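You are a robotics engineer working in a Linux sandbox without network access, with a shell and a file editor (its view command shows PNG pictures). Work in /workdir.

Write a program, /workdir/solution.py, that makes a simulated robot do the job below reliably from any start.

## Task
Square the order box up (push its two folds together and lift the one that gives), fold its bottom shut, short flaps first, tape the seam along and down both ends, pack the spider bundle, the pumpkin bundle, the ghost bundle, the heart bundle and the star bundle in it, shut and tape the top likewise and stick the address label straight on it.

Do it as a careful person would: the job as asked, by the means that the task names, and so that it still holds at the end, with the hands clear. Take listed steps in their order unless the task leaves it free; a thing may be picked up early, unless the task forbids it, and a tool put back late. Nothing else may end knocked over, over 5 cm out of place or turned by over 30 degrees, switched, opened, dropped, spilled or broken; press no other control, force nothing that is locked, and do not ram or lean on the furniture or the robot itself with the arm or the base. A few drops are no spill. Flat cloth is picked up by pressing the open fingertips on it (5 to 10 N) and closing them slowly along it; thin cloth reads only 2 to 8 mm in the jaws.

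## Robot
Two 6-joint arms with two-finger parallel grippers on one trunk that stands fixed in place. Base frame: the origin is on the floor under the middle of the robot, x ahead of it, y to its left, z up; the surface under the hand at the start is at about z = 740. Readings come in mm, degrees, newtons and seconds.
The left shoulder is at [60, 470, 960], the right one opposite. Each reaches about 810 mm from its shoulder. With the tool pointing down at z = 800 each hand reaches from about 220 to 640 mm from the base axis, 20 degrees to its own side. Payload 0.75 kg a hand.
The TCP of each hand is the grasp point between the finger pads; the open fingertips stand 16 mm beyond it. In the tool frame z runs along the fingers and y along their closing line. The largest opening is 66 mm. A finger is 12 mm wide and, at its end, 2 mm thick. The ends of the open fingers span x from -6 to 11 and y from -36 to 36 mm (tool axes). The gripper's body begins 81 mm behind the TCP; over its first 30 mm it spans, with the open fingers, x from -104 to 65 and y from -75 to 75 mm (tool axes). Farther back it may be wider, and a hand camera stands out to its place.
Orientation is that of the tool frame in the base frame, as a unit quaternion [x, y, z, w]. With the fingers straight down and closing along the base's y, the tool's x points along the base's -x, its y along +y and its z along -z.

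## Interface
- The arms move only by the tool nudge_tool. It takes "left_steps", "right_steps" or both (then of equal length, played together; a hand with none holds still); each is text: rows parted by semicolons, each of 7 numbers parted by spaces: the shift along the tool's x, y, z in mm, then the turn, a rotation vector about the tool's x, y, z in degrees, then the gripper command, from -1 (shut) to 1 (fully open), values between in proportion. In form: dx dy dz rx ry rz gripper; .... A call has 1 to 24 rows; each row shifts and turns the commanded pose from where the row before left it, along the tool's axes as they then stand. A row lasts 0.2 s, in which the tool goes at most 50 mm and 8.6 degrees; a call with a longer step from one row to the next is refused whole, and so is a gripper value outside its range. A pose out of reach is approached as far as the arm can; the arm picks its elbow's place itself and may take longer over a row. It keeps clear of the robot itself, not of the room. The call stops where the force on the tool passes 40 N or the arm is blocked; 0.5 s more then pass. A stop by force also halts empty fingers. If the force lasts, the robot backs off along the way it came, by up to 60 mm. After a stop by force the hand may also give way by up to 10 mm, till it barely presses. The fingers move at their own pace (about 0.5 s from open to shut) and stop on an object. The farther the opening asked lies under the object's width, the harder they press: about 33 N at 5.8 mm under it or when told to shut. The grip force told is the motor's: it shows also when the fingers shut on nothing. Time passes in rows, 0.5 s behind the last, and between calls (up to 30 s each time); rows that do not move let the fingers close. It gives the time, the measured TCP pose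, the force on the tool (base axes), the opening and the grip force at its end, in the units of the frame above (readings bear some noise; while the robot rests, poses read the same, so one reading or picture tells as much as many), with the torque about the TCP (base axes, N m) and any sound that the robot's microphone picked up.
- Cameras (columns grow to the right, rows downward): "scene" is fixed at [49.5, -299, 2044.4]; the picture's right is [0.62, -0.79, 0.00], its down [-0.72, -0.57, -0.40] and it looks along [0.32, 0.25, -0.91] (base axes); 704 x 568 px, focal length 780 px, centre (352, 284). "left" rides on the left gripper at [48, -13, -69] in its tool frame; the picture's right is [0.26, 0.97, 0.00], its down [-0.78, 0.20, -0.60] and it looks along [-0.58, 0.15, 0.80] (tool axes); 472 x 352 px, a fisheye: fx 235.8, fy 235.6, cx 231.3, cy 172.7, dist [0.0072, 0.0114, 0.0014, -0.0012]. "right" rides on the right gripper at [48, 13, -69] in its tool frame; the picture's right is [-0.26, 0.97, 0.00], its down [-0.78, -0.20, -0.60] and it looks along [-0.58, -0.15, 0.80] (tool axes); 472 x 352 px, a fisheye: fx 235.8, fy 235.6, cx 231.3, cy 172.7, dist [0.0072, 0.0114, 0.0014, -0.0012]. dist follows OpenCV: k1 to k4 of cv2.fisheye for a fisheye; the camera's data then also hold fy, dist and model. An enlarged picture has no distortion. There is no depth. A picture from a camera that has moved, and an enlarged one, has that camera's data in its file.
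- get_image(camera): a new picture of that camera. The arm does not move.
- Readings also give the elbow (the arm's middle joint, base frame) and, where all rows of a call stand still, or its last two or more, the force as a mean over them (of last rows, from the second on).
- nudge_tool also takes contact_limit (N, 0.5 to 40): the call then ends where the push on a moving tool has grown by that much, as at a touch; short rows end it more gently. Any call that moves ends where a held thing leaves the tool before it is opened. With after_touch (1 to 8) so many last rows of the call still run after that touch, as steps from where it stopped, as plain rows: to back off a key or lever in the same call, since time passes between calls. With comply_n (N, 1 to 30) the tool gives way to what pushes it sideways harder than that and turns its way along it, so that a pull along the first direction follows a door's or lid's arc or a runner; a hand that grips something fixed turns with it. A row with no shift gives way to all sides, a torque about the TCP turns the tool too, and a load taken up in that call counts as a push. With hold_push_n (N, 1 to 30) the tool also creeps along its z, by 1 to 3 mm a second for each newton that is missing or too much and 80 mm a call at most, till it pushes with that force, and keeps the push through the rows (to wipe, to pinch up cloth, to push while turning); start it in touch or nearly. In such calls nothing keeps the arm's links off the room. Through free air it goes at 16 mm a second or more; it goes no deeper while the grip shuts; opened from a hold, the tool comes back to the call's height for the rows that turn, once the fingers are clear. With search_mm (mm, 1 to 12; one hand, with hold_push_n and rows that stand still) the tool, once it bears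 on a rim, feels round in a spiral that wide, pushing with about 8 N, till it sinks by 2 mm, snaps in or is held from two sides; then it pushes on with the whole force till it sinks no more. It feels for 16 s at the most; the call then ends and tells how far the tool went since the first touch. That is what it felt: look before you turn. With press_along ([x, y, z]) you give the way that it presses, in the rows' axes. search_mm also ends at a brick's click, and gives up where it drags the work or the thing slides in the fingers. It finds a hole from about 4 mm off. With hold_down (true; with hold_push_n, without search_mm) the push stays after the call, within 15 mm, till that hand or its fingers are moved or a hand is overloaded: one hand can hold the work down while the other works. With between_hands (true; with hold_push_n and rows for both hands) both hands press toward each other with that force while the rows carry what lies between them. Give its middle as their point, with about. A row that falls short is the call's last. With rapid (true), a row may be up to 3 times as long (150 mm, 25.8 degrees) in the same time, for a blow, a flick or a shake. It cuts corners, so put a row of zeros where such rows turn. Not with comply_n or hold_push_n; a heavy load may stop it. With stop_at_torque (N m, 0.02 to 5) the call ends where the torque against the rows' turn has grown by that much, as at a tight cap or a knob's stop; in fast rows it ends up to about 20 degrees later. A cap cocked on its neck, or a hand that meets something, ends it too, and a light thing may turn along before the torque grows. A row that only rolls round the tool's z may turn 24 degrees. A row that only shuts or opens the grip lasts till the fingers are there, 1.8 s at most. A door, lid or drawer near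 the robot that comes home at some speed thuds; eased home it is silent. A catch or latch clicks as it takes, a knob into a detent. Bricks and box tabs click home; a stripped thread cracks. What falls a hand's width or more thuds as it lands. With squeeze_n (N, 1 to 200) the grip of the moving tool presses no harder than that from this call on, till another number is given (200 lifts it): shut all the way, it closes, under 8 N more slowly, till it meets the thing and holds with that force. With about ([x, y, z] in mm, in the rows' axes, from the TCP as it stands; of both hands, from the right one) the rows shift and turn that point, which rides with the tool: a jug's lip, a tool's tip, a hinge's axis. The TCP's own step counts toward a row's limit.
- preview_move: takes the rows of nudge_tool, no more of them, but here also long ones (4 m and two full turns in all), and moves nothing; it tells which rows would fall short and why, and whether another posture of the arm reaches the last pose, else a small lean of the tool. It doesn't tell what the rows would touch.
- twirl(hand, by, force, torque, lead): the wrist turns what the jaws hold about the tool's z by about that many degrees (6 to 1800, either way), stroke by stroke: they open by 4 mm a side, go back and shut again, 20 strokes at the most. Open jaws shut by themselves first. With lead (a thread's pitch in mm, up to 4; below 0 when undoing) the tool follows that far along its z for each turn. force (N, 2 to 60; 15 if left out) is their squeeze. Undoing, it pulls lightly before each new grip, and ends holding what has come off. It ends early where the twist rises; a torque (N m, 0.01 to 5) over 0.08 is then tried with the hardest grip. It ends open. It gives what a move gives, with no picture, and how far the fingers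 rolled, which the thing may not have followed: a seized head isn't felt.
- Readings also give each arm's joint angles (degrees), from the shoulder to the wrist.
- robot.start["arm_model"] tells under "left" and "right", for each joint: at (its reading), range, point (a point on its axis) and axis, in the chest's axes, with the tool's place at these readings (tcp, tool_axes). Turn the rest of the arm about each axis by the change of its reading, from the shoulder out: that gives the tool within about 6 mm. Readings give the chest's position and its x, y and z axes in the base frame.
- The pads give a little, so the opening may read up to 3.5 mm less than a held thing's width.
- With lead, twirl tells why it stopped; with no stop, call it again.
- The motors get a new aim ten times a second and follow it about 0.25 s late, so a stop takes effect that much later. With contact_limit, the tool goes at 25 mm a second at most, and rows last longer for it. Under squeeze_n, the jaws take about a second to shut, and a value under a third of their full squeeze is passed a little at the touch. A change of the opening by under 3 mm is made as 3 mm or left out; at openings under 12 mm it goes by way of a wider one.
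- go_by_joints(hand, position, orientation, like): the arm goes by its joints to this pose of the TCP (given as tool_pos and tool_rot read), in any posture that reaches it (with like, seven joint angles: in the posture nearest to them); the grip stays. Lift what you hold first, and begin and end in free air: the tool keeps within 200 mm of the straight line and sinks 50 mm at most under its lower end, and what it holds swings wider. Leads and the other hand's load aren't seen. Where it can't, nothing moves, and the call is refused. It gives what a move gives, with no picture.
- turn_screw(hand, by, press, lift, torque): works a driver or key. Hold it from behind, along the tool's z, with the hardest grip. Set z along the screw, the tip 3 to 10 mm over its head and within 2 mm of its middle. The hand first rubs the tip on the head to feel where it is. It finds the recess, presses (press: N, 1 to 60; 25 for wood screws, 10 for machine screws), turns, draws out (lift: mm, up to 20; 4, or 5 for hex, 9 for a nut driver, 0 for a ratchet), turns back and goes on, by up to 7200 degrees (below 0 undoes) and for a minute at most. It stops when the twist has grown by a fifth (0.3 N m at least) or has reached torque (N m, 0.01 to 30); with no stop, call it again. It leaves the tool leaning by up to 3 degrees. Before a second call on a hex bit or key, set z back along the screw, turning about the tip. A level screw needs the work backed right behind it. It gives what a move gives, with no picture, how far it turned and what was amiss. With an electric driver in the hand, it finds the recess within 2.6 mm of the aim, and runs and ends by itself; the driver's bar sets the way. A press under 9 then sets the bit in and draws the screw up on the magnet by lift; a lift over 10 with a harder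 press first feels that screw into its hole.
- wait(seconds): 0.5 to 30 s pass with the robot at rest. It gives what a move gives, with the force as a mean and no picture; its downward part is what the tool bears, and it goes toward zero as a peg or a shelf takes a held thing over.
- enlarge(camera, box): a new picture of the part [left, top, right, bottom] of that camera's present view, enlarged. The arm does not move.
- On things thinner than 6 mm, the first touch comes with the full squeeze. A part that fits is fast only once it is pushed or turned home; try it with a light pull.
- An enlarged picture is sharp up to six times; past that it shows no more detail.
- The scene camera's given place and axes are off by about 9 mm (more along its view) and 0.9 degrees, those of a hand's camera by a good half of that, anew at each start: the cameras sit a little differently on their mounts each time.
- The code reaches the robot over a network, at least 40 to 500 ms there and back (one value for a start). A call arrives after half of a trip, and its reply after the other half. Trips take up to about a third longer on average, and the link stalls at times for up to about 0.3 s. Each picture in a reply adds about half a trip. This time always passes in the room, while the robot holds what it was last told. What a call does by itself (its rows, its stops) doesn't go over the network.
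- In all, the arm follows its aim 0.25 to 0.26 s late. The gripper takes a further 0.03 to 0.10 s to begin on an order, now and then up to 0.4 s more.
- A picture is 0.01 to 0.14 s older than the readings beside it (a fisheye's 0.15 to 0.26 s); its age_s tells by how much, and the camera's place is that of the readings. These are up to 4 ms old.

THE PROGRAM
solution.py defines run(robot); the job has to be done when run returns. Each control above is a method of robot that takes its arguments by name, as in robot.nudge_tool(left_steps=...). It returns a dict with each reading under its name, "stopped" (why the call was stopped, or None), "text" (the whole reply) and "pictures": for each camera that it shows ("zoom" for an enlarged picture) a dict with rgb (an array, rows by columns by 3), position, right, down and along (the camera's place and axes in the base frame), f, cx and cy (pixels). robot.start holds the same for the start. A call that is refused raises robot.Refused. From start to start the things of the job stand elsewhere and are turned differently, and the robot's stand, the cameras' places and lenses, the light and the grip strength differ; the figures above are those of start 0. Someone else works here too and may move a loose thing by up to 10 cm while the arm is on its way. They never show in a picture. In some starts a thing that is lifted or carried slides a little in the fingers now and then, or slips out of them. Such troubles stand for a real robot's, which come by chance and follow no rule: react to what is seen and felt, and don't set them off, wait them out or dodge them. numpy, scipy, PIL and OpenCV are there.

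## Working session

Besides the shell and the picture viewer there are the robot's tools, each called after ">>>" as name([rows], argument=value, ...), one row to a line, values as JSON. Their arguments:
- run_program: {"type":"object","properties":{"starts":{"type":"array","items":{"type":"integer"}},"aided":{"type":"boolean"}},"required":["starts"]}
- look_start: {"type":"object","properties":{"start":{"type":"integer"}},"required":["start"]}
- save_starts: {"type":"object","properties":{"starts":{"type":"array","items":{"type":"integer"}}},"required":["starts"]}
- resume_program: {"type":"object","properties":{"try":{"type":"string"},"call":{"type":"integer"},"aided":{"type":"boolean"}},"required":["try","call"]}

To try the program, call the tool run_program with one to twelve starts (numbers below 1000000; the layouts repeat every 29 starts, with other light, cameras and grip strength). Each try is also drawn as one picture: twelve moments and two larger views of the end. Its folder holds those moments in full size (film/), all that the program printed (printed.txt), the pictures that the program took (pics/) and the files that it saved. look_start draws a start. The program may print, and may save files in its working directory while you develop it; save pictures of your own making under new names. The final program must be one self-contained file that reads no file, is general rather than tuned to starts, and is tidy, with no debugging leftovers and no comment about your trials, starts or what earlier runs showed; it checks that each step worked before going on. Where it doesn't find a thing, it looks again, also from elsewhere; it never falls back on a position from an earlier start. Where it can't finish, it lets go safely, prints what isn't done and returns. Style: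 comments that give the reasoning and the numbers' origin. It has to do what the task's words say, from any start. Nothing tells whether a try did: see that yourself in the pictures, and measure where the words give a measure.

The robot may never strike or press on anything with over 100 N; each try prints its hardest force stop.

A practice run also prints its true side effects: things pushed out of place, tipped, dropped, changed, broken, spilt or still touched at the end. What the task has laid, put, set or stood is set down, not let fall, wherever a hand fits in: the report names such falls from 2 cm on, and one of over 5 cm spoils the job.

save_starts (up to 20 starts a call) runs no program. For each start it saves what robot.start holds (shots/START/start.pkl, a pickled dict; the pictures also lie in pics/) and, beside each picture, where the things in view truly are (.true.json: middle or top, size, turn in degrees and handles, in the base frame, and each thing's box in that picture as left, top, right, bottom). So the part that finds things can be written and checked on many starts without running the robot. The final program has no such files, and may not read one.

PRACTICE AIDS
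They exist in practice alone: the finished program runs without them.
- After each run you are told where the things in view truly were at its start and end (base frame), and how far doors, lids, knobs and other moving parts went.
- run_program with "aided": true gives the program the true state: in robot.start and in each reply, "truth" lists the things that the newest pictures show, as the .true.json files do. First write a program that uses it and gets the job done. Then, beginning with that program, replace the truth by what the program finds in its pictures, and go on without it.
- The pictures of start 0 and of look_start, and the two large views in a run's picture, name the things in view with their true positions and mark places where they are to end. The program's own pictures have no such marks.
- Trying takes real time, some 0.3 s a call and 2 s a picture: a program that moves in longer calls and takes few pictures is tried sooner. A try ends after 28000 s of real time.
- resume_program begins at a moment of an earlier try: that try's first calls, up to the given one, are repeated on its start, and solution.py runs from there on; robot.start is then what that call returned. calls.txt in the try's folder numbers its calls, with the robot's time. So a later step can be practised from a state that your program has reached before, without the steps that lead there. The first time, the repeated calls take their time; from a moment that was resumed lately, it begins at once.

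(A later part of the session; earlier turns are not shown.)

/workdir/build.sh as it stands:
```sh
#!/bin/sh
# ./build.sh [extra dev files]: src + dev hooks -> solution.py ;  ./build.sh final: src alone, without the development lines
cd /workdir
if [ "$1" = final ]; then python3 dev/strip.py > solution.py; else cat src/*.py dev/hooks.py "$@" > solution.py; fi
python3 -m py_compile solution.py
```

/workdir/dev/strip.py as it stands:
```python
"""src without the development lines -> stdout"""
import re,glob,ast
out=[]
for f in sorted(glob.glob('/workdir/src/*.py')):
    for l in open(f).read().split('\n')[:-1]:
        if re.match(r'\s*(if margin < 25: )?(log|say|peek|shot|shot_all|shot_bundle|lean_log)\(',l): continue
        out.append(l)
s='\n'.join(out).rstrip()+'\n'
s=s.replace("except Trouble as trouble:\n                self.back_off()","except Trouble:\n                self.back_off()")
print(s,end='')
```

```bash
cd /workdir; cat v/mock_a.txt v/mock_b.txt; sed -n 680,790p src/8_job.py; sed -n 95,160p src/4_things.py; sed -n 200,265p src/2_vision.py
```

```text
0  rows 3539 19s 4/lead_roller/arms=-10 12/lead_roller/arms=-10 13/lay_label/arms=-33
1  rows 3454 21s 4/lead_roller/arms=-19 9/take_bundle/l/near=-53 9/hand_over/l/near=-26 10/take_bundle/l/near=-70 10/hand_over/l/near=-42 12/lead_roller/arms=-20 13/lay_label/arms=-30
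13 rub_label   margin 12
2  rows 3536 27s 4/lead_roller/arms=-14 12/lead_roller/arms=-14 13/lay_label/arms=-24
3  rows 3573 17s 4/lead_roller/arms=-9 8/take_bundle/l/lean=3 12/lead_roller/arms=-10 13/lay_label/arms=-11
4  rows 3513 24s 4/tape_along/arms=-1 4/lead_roller/arms=-15 12/tape_along/arms=-1 12/lead_roller/arms=-16 13/lay_label/arms=-35
5  rows 3565 21s 4/lead_roller/arms=-3 12/lead_roller/arms=-3 13/lay_label/arms=-25
6  rows 3550 36s 4/lead_roller/arms=-17 12/lead_roller/arms=-18 13/lay_label/arms=-31
7  rows 3557 28s 4/lead_roller/arms=-11 12/lead_roller/arms=-11 13/lay_label/arms=-36
8  rows 3753 28s 4/hold_flaps/l/lean=4 4/tape_along/l/lean=3 4/lead_roller/arms=-16 6/carry_open_box/l/lean=5 11/carry_open_box/l/lean=5 12/tape_along/l/lean=3 12/lead_roller/arms=-16 13/lay_label/arms=-23
9  rows 3755 33s 1/make_room/l/near=-7 4/lead_roller/arms=-10 6/carry_open_box/l/lean=6 11/carry_open_box/l/lean=6 12/lead_roller/arms=-10 13/lay_label/arms=-31
10  rows 3530 45s 4/lead_roller/arms=-13 12/lead_roller/arms=-13 13/lay_label/arms=-32
11  rows 3517 50s 4/lead_roller/arms=-15 12/tape_right_end/r/near=-4 12/lead_roller/r/near=-14 12/lead_roller/arms=-15 13/lay_label/arms=-30
12  rows 3540 31s 4/lead_roller/arms=-8 12/lead_roller/arms=-9 13/lay_label/arms=-32
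13  rows 3553 35s 4/lead_roller/arms=-14 6/take_bundle/l/near=-29 6/hand_over/l/near=-16 12/lead_roller/arms=-13 13/lay_label/arms=-16
14  rows 3547 21s 4/lead_roller/arms=-9 6/take_bundle/l/near=-20 6/hand_over/l/near=-14 12/lead_roller/arms=-8 13/lay_label/arms=-32
15  rows 3489 21s 4/lead_roller/arms=-12 12/tape_along/arms=-1 12/lead_roller/arms=-13 13/lay_label/arms=-24
16  rows 3440 23s 4/lead_roller/arms=-8 9/take_bundle/l/near=-36 9/hand_over/l/near=-24 10/take_bundle/l/near=-25 10/hand_over/l/near=-14 12/lead_roller/arms=-9 13/lay_label/arms=-32
17  rows 3570 26s 4/lead_roller/arms=-9 6/carry_open_box/l/lean=3 11/carry_open_box/l/lean=3 12/lead_roller/arms=-8 13/lay_label/arms=-32
18  rows 3554 24s 4/lead_roller/arms=-15 12/lead_roller/arms=-16 13/lay_label/arms=-25
19  rows 3567 21s 4/lead_roller/arms=-10 12/lead_roller/arms=-10 13/lay_label/arms=-30
20  rows 3711 29s 4/tape_along/arms=-2 4/lead_roller/arms=-11 6/carry_open_box/l/lean=5 11/carry_open_box/l/lean=5 12/hold_flaps/l/lean=3 12/tape_along/l/lean=5 12/tape_along/arms=-1 12/lead_roller/arms=-12 13/lay_label/arms=-37
21  rows 3498 47s 1/bend_walls/r/lean=3 4/lead_roller/arms=-11 12/lead_roller/arms=-10 13/lay_label/arms=-15
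22  rows 3464 26s 4/lead_roller/arms=-25 12/lead_roller/arms=-25 13/lay_label/r/near=-18 13/lay_label/arms=-21
23  rows 3480 22s 1/set_stop/l/lean=3 1/open_folds/l/lean=3 4/lead_roller/arms=-15 12/lead_roller/arms=-16 13/lay_label/arms=-20
24  rows 3652 49s 4/lead_roller/arms=-1 6/carry_open_box/l/lean=3 11/carry_open_box/l/lean=3 12/lead_roller/arms=-2 13/take_label/r/lean=3 13/lay_label/arms=-29
25  rows 3531 54s 4/lead_roller/arms=-5 12/lead_roller/r/near=-9 12/lead_roller/arms=-7 13/lay_label/arms=-33
26  rows 3626 52s 6/carry_open_box/l/lean=4 11/carry_open_box/l/lean=4 12/lead_roller/arms=0 13/lay_label/arms=-34
27  rows 3555 29s 4/lead_roller/arms=-6 12/lead_roller/arms=-5 13/lay_label/arms=-31
28  rows 3511 24s 13/lay_label/arms=-23
                if norm(place[:2] - self.spot[:2]) > 25 or abs(wrap(place[2] + shape.closing - self.spot[2], 180)) > 20:
                    place = self.hand_over(shape, place, z)
                self.stow(shape, place)
                self.unpacked.remove(bundle)

        self.again(attempt, times=5)

    def locate_bundles(self):
        """Find those that are not packed yet. One that has slipped may lie or stand anywhere on its way, or be in the box."""
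        self.park(*HANDS)
        box, board, middle = at_place(OPEN_BOX, self.place), at_place(BOARD, self.board), (self.board + self.spot) / 2
        views = [self.view('scene', level(place) + (TABLE + 30) * Z) for place in (self.board, self.spot)]

        def on_board(points):
            return board.distance(level(points) + (TABLE + 5) * Z) < 10

        def height(place):
            return (BOARD_TOP if on_board(place) else TABLE) + BUNDLE_HEIGHT

        def find(views, on_edge=False):
            """A hand's view is used alone: it would not join up with others on a top that lies lower than the plan."""
            views = views if views[-1].camera == 'scene' else views[-1:]
            plan, found = Plan(views, [*middle[:2], BOARD_TOP + BUNDLE_HEIGHT], (520, 680), 1.3, box), {}
            image = np.where(on_board(plan.points), bundle_on_dark(plan), bundle_on_table(plan))
            image[plan.points[..., 0] < self.table_edge] = np.nan
            for bundle, (place, score) in find_bundles(plan, image, self.unpacked).items():
                z = height(place)
                # Seen whole, they score over 0.5, and other things mostly under 0.3.
                # A match in between has to make up for it when it is refined.
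                place = refine_bundle(views, bundle, place, z, 0.19 if score > 0.45 else 0.42, box) if score > 0.3 else None
                log('locate', bundle.name, place, z, true_thing(bundle.name + ' bundle'))
                if place is not None:
                    found[bundle] = bundle, place, z
            if on_edge:
                stood, image = self.unpacked[0].stood_up(), bundle_on_edge(plan) * (plan.points[..., 0] > self.table_edge - 15)
                for _, place, _ in found.values():
                    image[norm(plan.points[..., :2] - place[:2]) < 36] = 0
                place, score = plan.best_match(image, [stood.outline], range(0, 180, 6), rim=6, within=260)
                log('on edge', place, score)
                # One on edge scores 0.5 to 0.8.
                if score > 0.45:
                    found[self.unpacked[0]] = stood, place, height(place)
            return found, self.unpacked[0] in found

        def seek(find):
            self.bundles = self.seek('next bundle', find, True, 'left', level(middle) + TABLE * Z, views)

        try:
            seek(find)
        except Trouble:
            # One that left the fingers on its way down between the flaps, and is not on the table, has fallen in.
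            if self.unpacked[0].name == self.lowered or self.in_box(self.unpacked[0]):
                del self.unpacked[0]
            else:
                # The gaps between the spider's legs look much like a bundle on edge, so that is thought of last.
                seek(functools.partial(find, on_edge=True))

    def in_box(self, bundle):
        """Whether the right camera sees that bundle on the floor of the box, besides those packed before."""
        floor = level(self.place) + (TABLE + 2 * CARD + BUNDLE_HEIGHT) * Z
        view = self.glance('right', floor, 290, steep=78)
        packed = [other for other in BUNDLES if other not in self.unpacked]
        plan = Plan([view], floor, (520, 680), 1.3)
        place, score = find_bundles(plan, bundle_on_dark(plan), [*packed, bundle])[bundle]
        log('in box', place, score)
        return score > 0.4 and norm(place[:2] - floor[:2]) < HALF_LONG

    def take_bundle(self, hand, bundle, place, z, grip):
        """grip gives the hand's pose for a place of the bundle, whose top is at z. The hand's own camera has the last word."""
        arm = self.arm[hand]
        for _ in range(3):
            expected, pose = place, grip(place)
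            self.to(**{hand: pose.moved(-80 * pose.R[:, 2])})
            # One on edge shows badly from this slant, and it leaves the fingers 18 mm on either side.
            if bundle.on_edge:
                break
            view = self.view(hand)
            place = refine_bundle([view], bundle, expected, z)
            log('seen', bundle.name, place, true_thing(bundle.name + ' bundle'))
            if place is None:
                raise Trouble(f'the {bundle.name} bundle is not where it was')
            shot_bundle(view, bundle, place, z)
            if norm(place[:2] - expected[:2]) < 20:
                break
        pose = grip(place)
        self.go(mm=15, **{hand: pose.moved(-35 * pose.R[:, 2])})
        self.settle(hand, mm=2)
        self.go(mm=8, **{hand: pose})
        self.settle(hand, mm=3)
        if self.lag(hand) > 7:
            raise Trouble(f'a finger has landed on the {bundle.name} bundle')
        self.grip(**{hand: 0})
        if arm.width < HOLDING:
            raise Trouble(f'the fingers have missed the {bundle.name} bundle')
        arm.carry(np.array([[0, 0, 3, 42.0]]), [pose])
        self.go(mm=15, **{hand: arm.aim.moved(70 * Z)})
        log('held', arm.width, true_thing(bundle.name + ' bundle'))
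        if arm.width < HOLDING:
            raise Trouble(f'the {bundle.name} bundle has slipped out')

    def hand_over(self, bundle, place, z):
        """The left hand brings a bundle to the spot, leaning as far as its reach asks for. Gives its place there.
        So far out it is less exact than the right one, so it takes the bundle deeper."""
        things = Solids.of([PLATE]).plus(self.box.panels(self.place))

        def poses(place, flip, lean, tilt, turned):
            """Taking it from there, and leaving it."""
            depth = 19 - abs(tilt) / 5
            return (on_bundle(bundle, place, z, flip, lean, tilt=tilt, depth=depth),
                    on_bundle(bundle, self.spot + [0, 0, turned - bundle.closing], TABLE + BUNDLE_HEIGHT - 1, flip, lean, depth=depth))

    plan = Plan(views, [600, -330, LABEL_HEIGHT], (400, 560), 2)
    return plan.best_match(paper_like(plan.rgb), LABEL.footprints(), range(-90, 90, 3))


def brightest(plan, channel, low=0.45, high=0.9):
    """Where a colour channel is the brightest within 20 mm, which holds in sun and shadow alike."""
    value = plan.rgb[..., channel]
    near = np.ones((int(40 / plan.mm),) * 2, np.uint8)
    return ramp(value / (cv2.dilate(cv2.GaussianBlur(np.nan_to_num(value), (0, 0), 2 / plan.mm), near) + 5), low, high)


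def bundle_on_dark(plan):
    """On the board and in the shade of the box, the tops are the brightest in red."""
    return brightest(plan, 0)


def bundle_on_table(plan):
    """The table is as bright as they are; there it is their warm colour that tells, and their black sides."""
    return brightest(plan, 0, 0.3, 0.7) * (0.3 + 0.7 * ramp(log_ratio(plan.rgb, 0, 2), 0.02, 0.14))


def bundle_on_edge(plan):
    """The scorched side is dark and brown, where shadows are dark and grey. The paper band across it is bridged."""
    side = (1 - ramp(plan.rgb[..., 1], 50, 70)) * ramp(log_ratio(plan.rgb, 0, 2), 0.15, 0.35)
    disc = cv2.getStructuringElement(cv2.MORPH_ELLIPSE, (int(28 / plan.mm) | 1,) * 2)
    return cv2.morphologyEx(cv2.medianBlur(np.nan_to_num(side), 5), cv2.MORPH_CLOSE, disc)


def refine_label(view, near, z):
    """Its place from a rough one; None if it is not there. In blue it stands out from card and tape, too.
    It scores over 0.7, and the empty feeder under 0.35."""
    plan = Plan([view], [*near[:2], z], (190, 190), 0.7)
    place, score = plan.best_match(brightest(plan, 2), LABEL.footprints(), near[2] + np.arange(-15, 15.1, 0.75), rim=4, depth=3)
    log('label', place, '%.2f' % score)
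    return place if score > 0.45 else None


def find_bundles(plan, image, bundles):
    """Rough places and scores of these bundles in an image of the plan that is 1 on their tops.
    They are much alike, so the surest match goes first, and its spot is then closed to the others."""
    found, matches = {}, {}
    while len(found) < len(bundles):
        for bundle in set(bundles) - set(found) - set(matches):
            matches[bundle] = plan.best_match(image, [bundle.outline], range(0, 360, 5), rim=4, depth=4)
        best = max(matches, key=lambda bundle: matches[bundle][1])
        found[best], taken = matches[best], matches[best][0][:2]
        log('find', best.name, matches[best])
        image[norm(plan.points[..., :2] - taken) < 30] = np.nan
        matches = {bundle: match for bundle, match in matches.items() if norm(match[0][:2] - taken) > 45}
    return found


def refine_bundle(views, bundle, near, z, least=0.19, screen=None):
    """Its place from a rough one; None if it is not there. The white ghost on the bright table scores as little as 0.24."""
    plan = Plan(views, [*near[:2], z], (190, 190), 0.7, screen)
    image = bundle_on_dark(plan) if z > TABLE + BUNDLE_HEIGHT + 8 else bundle_on_table(plan)
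    place, score = plan.best_match(image, [bundle.outline], near[2] + np.arange(-20, 21, 2), rim=4, depth=4, within=40)
    log('refine', bundle.name, place, '%.2f' % score)
    return place if score > least else None


def find_table_edge(views):
    """The x at which the table begins: the gap before it is darker all along."""
    plan = Plan(views, [240, 0, TABLE], (240, 1000), 3)
    shade = np.log(plan.rgb.mean(-1) + 8)
    steps = np.nan_to_num(np.clip(shade[:, 3:] - shade[:, :-3], -0.3, 0.3)).sum(0)
    score = -0.02 * (norm(shifts) / mm)[None] - 0.02 * np.abs(yaws / deg)[:, None]
    for view in views:
        line = outline_of(solids, view, view.eye, 16)
        if len(line.solid) < 5:
            continue
        points = line.points(solids)
        # Probes 6 mm to either side of the outline, fixed to the thing, bridge the gaps of the grid.
        aside = view.rays(line.pixel + line.normal) - view.rays(line.pixel)
        for i, yaw in enumerate(yaws):
            inner, outer = (likeness(view.sample(view.pixels(
                (points + side * unit(aside) - middle) @ spin(2, yaw).T + middle + shifts[:, None]))) for side in (-6, 6))
            score[i] += np.nan_to_num(inner - outer).mean(1)
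    i, j = np.unravel_index(score.argmax(), score.shape)
    return np.array([*shifts[j, :2], yaws[i]])


class Plan:
    """Views laid onto a level plane, so that lengths and angles on it can be read off.
    What lies in or behind the screen, as one view sees it, is left to the others."""

    def __init__(self, views, middle, size, mm, screen=None):
        self.mm, self.origin = mm, np.array([middle[0] - size[0] / 2, middle[1] - size[1] / 2, middle[2]])
        i, j = np.meshgrid(np.arange(0, size[0], mm), np.arange(0, size[1], mm))
        points = self.points = self.origin + np.stack([i, j, 0 * i], axis=-1)
        self.rgb, best = np.full(points.shape, np.nan, np.float32), np.zeros(i.shape)
        for view in views:
            # Each point is taken from the view that looks down on it most steeply.
            rgb, steep = view.sample(view.pixels(points)), unit(view.eye.p - points)[..., 2]
            better = np.isfinite(rgb[..., 0]) & (steep > best)
            if screen is not None:
                better &= screen.depth(view.eye.p, points - view.eye.p) > 1
            self.rgb[better], best[better] = rgb[better], steep[better]

    def point(self, column, row):
        return self.origin + [column * self.mm, row * self.mm, 0]

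    def best_match(self, image, polygons, yaws, rim=14, depth=200, within=math.inf):
        """Place (x, y, yaw) and score (1 at best) where the image is 0 on a rim round the polygons, and 1 that deep in.
        It is sought within so many mm of the plan's middle."""
        image = np.nan_to_num(2 * image - 1).astype(np.float32)
        allowed = (norm(self.points - self.points.mean((0, 1))) < within).astype(np.uint8)
        r = int((max(norm(polygon).max() for polygon in polygons) + rim) / self.mm) + 2
        inside = np.zeros((8 * r + 4, 8 * r + 4), np.uint8)         # drawn four times as fine
        for polygon in polygons:
            cv2.fillPoly(inside, [(4 * (polygon / self.mm + r) + 1.5).round().astype(np.int32)], 1)
        around = (cv2.distanceTransform(1 - inside, cv2.DIST_L2, 5) < 4 * rim / self.mm) & (inside == 0)
        inside = inside * (cv2.distanceTransform(inside, cv2.DIST_L2, 5) < 4 * depth / self.mm)
        kernel = cv2.resize(8 * (inside / inside.sum() - around / around.sum()), None, fx=0.25, fy=0.25, interpolation=cv2.INTER_AREA)
        best = (None, -2)
        for yaw in yaws:
            turned = cv2.warpAffine(kernel, cv2.getRotationMatrix2D((r, r), -float(yaw), 1), kernel.shape)
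            _, score, _, at = cv2.minMaxLoc(cv2.filter2D(image, -1, turned, borderType=cv2.BORDER_CONSTANT), allowed)
            if score > best[1]:
                best = (np.array([*self.point(*at)[:2], yaw]), score)
        return best


def at_place(solids, place):
    return solids.placed(np.array([*place[:2], 0]), spin(2, place[2]))


def refine(views, solids, likeness, place):
    """The place (x, y, yaw) of a thing from its outline, starting some mm off; None if the outline does not show."""
    fit = fit_outline(views, lambda x: at_place(solids, x), lambda x: [view.eye for view in views], likeness,
                      place, np.diag([15.0, 15.0, 6.0]) ** 2, reaches=(13, 8, 5, 3, 3))
    return fit.x if fit.good else None
```

```bash
cd /workdir; ./build.sh final; python3 -m py_compile solution.py && echo ok; wc -l solution.py; grep -n "log(\|say(\|peek(\|shot\|truth\|true_\|open(\|pickle" solution.py | head; python3 -m pyflakes solution.py 2>/dev/null | head; cp solution.py solution_091.py; rm -rf src_091; cp -r src src_091; md5sum solution.py; diff solution_088.py solution.py
```

```text
ok
2662 solution.py
289:    return np.log((rgb[..., a] + 8) / (rgb[..., b] + 8))
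1131:    shade = np.log(plan.rgb.mean(-1) + 8)
a2175632da9d2eff3ecb54719412d185  solution.py
1019a1020,1024
>     on_edge: bool = False
> 
>     def stood_up(self):
>         """As it may land when it slips: some 50 mm high, with its black side on top. It is then gripped by its faces."""
>         return self._replace(closing=0, flat=0, half=(15, -31, 15, 31), only_right=(), on_edge=True)
1085a1091,1097
> def bundle_on_edge(plan):
>     """The scorched side is dark and brown, where shadows are dark and grey. The paper band across it is bridged."""
>     side = (1 - ramp(plan.rgb[..., 1], 50, 70)) * ramp(log_ratio(plan.rgb, 0, 2), 0.15, 0.35)
>     disc = cv2.getStructuringElement(cv2.MORPH_ELLIPSE, (int(28 / plan.mm) | 1,) * 2)
>     return cv2.morphologyEx(cv2.medianBlur(np.nan_to_num(side), 5), cv2.MORPH_CLOSE, disc)
> 
> 
1387c1399,1400
<         self.bundles = {}           # where they were seen: the place, and the height of the top
---
>         self.bundles = {}           # how they were seen: the shape, the place, and the height of the top
>         self.just_found = False     # whether the box has been seen from all sides since the hands last went to it
1459c1472,1473
<         If it has been moved meanwhile, go after it."""
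---
>         If it has been moved meanwhile, go after it. Where the arms hide too much of it, the look from all sides has to do."""
>         sure, self.just_found = self.just_found, False
1463c1477
<             self.see(*goals, *cameras, 'scene', moved=(6, 2), **doubts)
---
>             (self.look if sure else self.see)(*goals, *cameras, 'scene', moved=(6, 2), **doubts)
1485a1500
>                 self.just_found = True
1642c1657
<             poses += [('right', in_slot(place, bundle).moved(up * Z)) for bundle in BUNDLES for up in (0, 190)]
---
>             poses += [('right', in_slot(place, bundle).moved(up * Z)) for bundle in BUNDLES for up in (0, 95, 190)]
1671a1687,1694
>     def way_in(self, bundle, flip):
>         """The pose at a bundle's slot. If the wrist would pass the end of its roll on the way down, it is twisted."""
>         slot, panels = in_slot(self.place, bundle, flip), self.box.panels(self.place)
>         ways = {twist: [slot.but(R=spin(2, twist) @ slot.R).moved(up * Z) for up in (0, 40, 110, 190)] for twist in range(-36, 37, 6)}
>         ease = {twist: self.ease([('right', pose.but(gap=OPEN)) for pose in way], panels) - abs(twist) / 5
>                 for twist, way in ways.items() if self.arm['right'].reaches(*way, degrees=0)}
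>         return slot if 0 in ease or not ease else ways[max(ease, key=ease.get)][0]
> 
1772a1796
> HOLDING = 23    # the least opening that tells of a bundle: they are 30 to 54 mm wide, and the pads give 3.5
1778a1803
>         self.lowered = None                                 # the name of the bundle that last went down into the box
2395a2421
>                     self.lowered = None
2404,2407c2430,2433
<                 place, z = self.bundles.pop(bundle)
<                 if norm(place[:2] - self.spot[:2]) > 25 or abs(wrap(place[2] + bundle.closing - self.spot[2], 180)) > 20:
<                     place = self.hand_over(bundle, place, z)
<                 self.stow(bundle, place)
---
>                 shape, place, z = self.bundles.pop(bundle)
>                 if norm(place[:2] - self.spot[:2]) > 25 or abs(wrap(place[2] + shape.closing - self.spot[2], 180)) > 20:
>                     place = self.hand_over(shape, place, z)
>                 self.stow(shape, place)
2413c2439
<         """Find those that are not packed yet. One that has slipped may lie anywhere on its way, or in the box already."""
---
>         """Find those that are not packed yet. One that has slipped may lie or stand anywhere on its way, or be in the box."""
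2421c2447,2450
<         def find(views):
---
>         def height(place):
>             return (BOARD_TOP if on_board(place) else TABLE) + BUNDLE_HEIGHT
> 
>         def find(views, on_edge=False):
2428c2457
<                 z = (BOARD_TOP if on_board(place) else TABLE) + BUNDLE_HEIGHT
---
>                 z = height(place)
2433c2462,2470
<                     found[bundle] = place, z
---
>                     found[bundle] = bundle, place, z
>             if on_edge:
>                 stood, image = self.unpacked[0].stood_up(), bundle_on_edge(plan) * (plan.points[..., 0] > self.table_edge - 15)
>                 for _, place, _ in found.values():
>                     image[norm(plan.points[..., :2] - place[:2]) < 36] = 0
>                 place, score = plan.best_match(image, [stood.outline], range(0, 180, 6), rim=6, within=260)
>                 # One on edge scores 0.5 to 0.8.
>                 if score > 0.45:
>                     found[self.unpacked[0]] = stood, place, height(place)
2436c2473
<         try:
---
>         def seek(find):
2437a2475,2477
> 
>         try:
>             seek(find)
2439,2441c2479,2484
<             if not self.in_box(self.unpacked[0]):
<                 raise
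<             del self.unpacked[0]
---
>             # One that left the fingers on its way down between the flaps, and is not on the table, has fallen in.
>             if self.unpacked[0].name == self.lowered or self.in_box(self.unpacked[0]):
>                 del self.unpacked[0]
>             else:
>                 # The gaps between the spider's legs look much like a bundle on edge, so that is thought of last.
>                 seek(functools.partial(find, on_edge=True))
2457a2501,2503
>             # One on edge shows badly from this slant, and it leaves the fingers 18 mm on either side.
>             if bundle.on_edge:
>                 break
2472,2473c2518
<         # Their widths are 35 to 54 mm.
<         if arm.width < 28:
---
>         if arm.width < HOLDING:
2477c2522
<         if arm.width < 28:
---
>         if arm.width < HOLDING:
2508,2509c2553,2554
<         self.approach(lambda: {'right': in_slot(self.place, bundle, flip).moved(190 * Z)}, 'left')
<         slot = in_slot(self.place, bundle, flip)
---
>         self.approach(lambda: {'right': self.way_in(bundle, flip).moved(190 * Z)}, 'left')
>         slot, self.lowered = self.way_in(bundle, flip), bundle.name
2515c2560
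<         if arm.width < 28 or self.lag('right') > 14:
---
>         if arm.width < HOLDING or self.lag('right') > 14:
```

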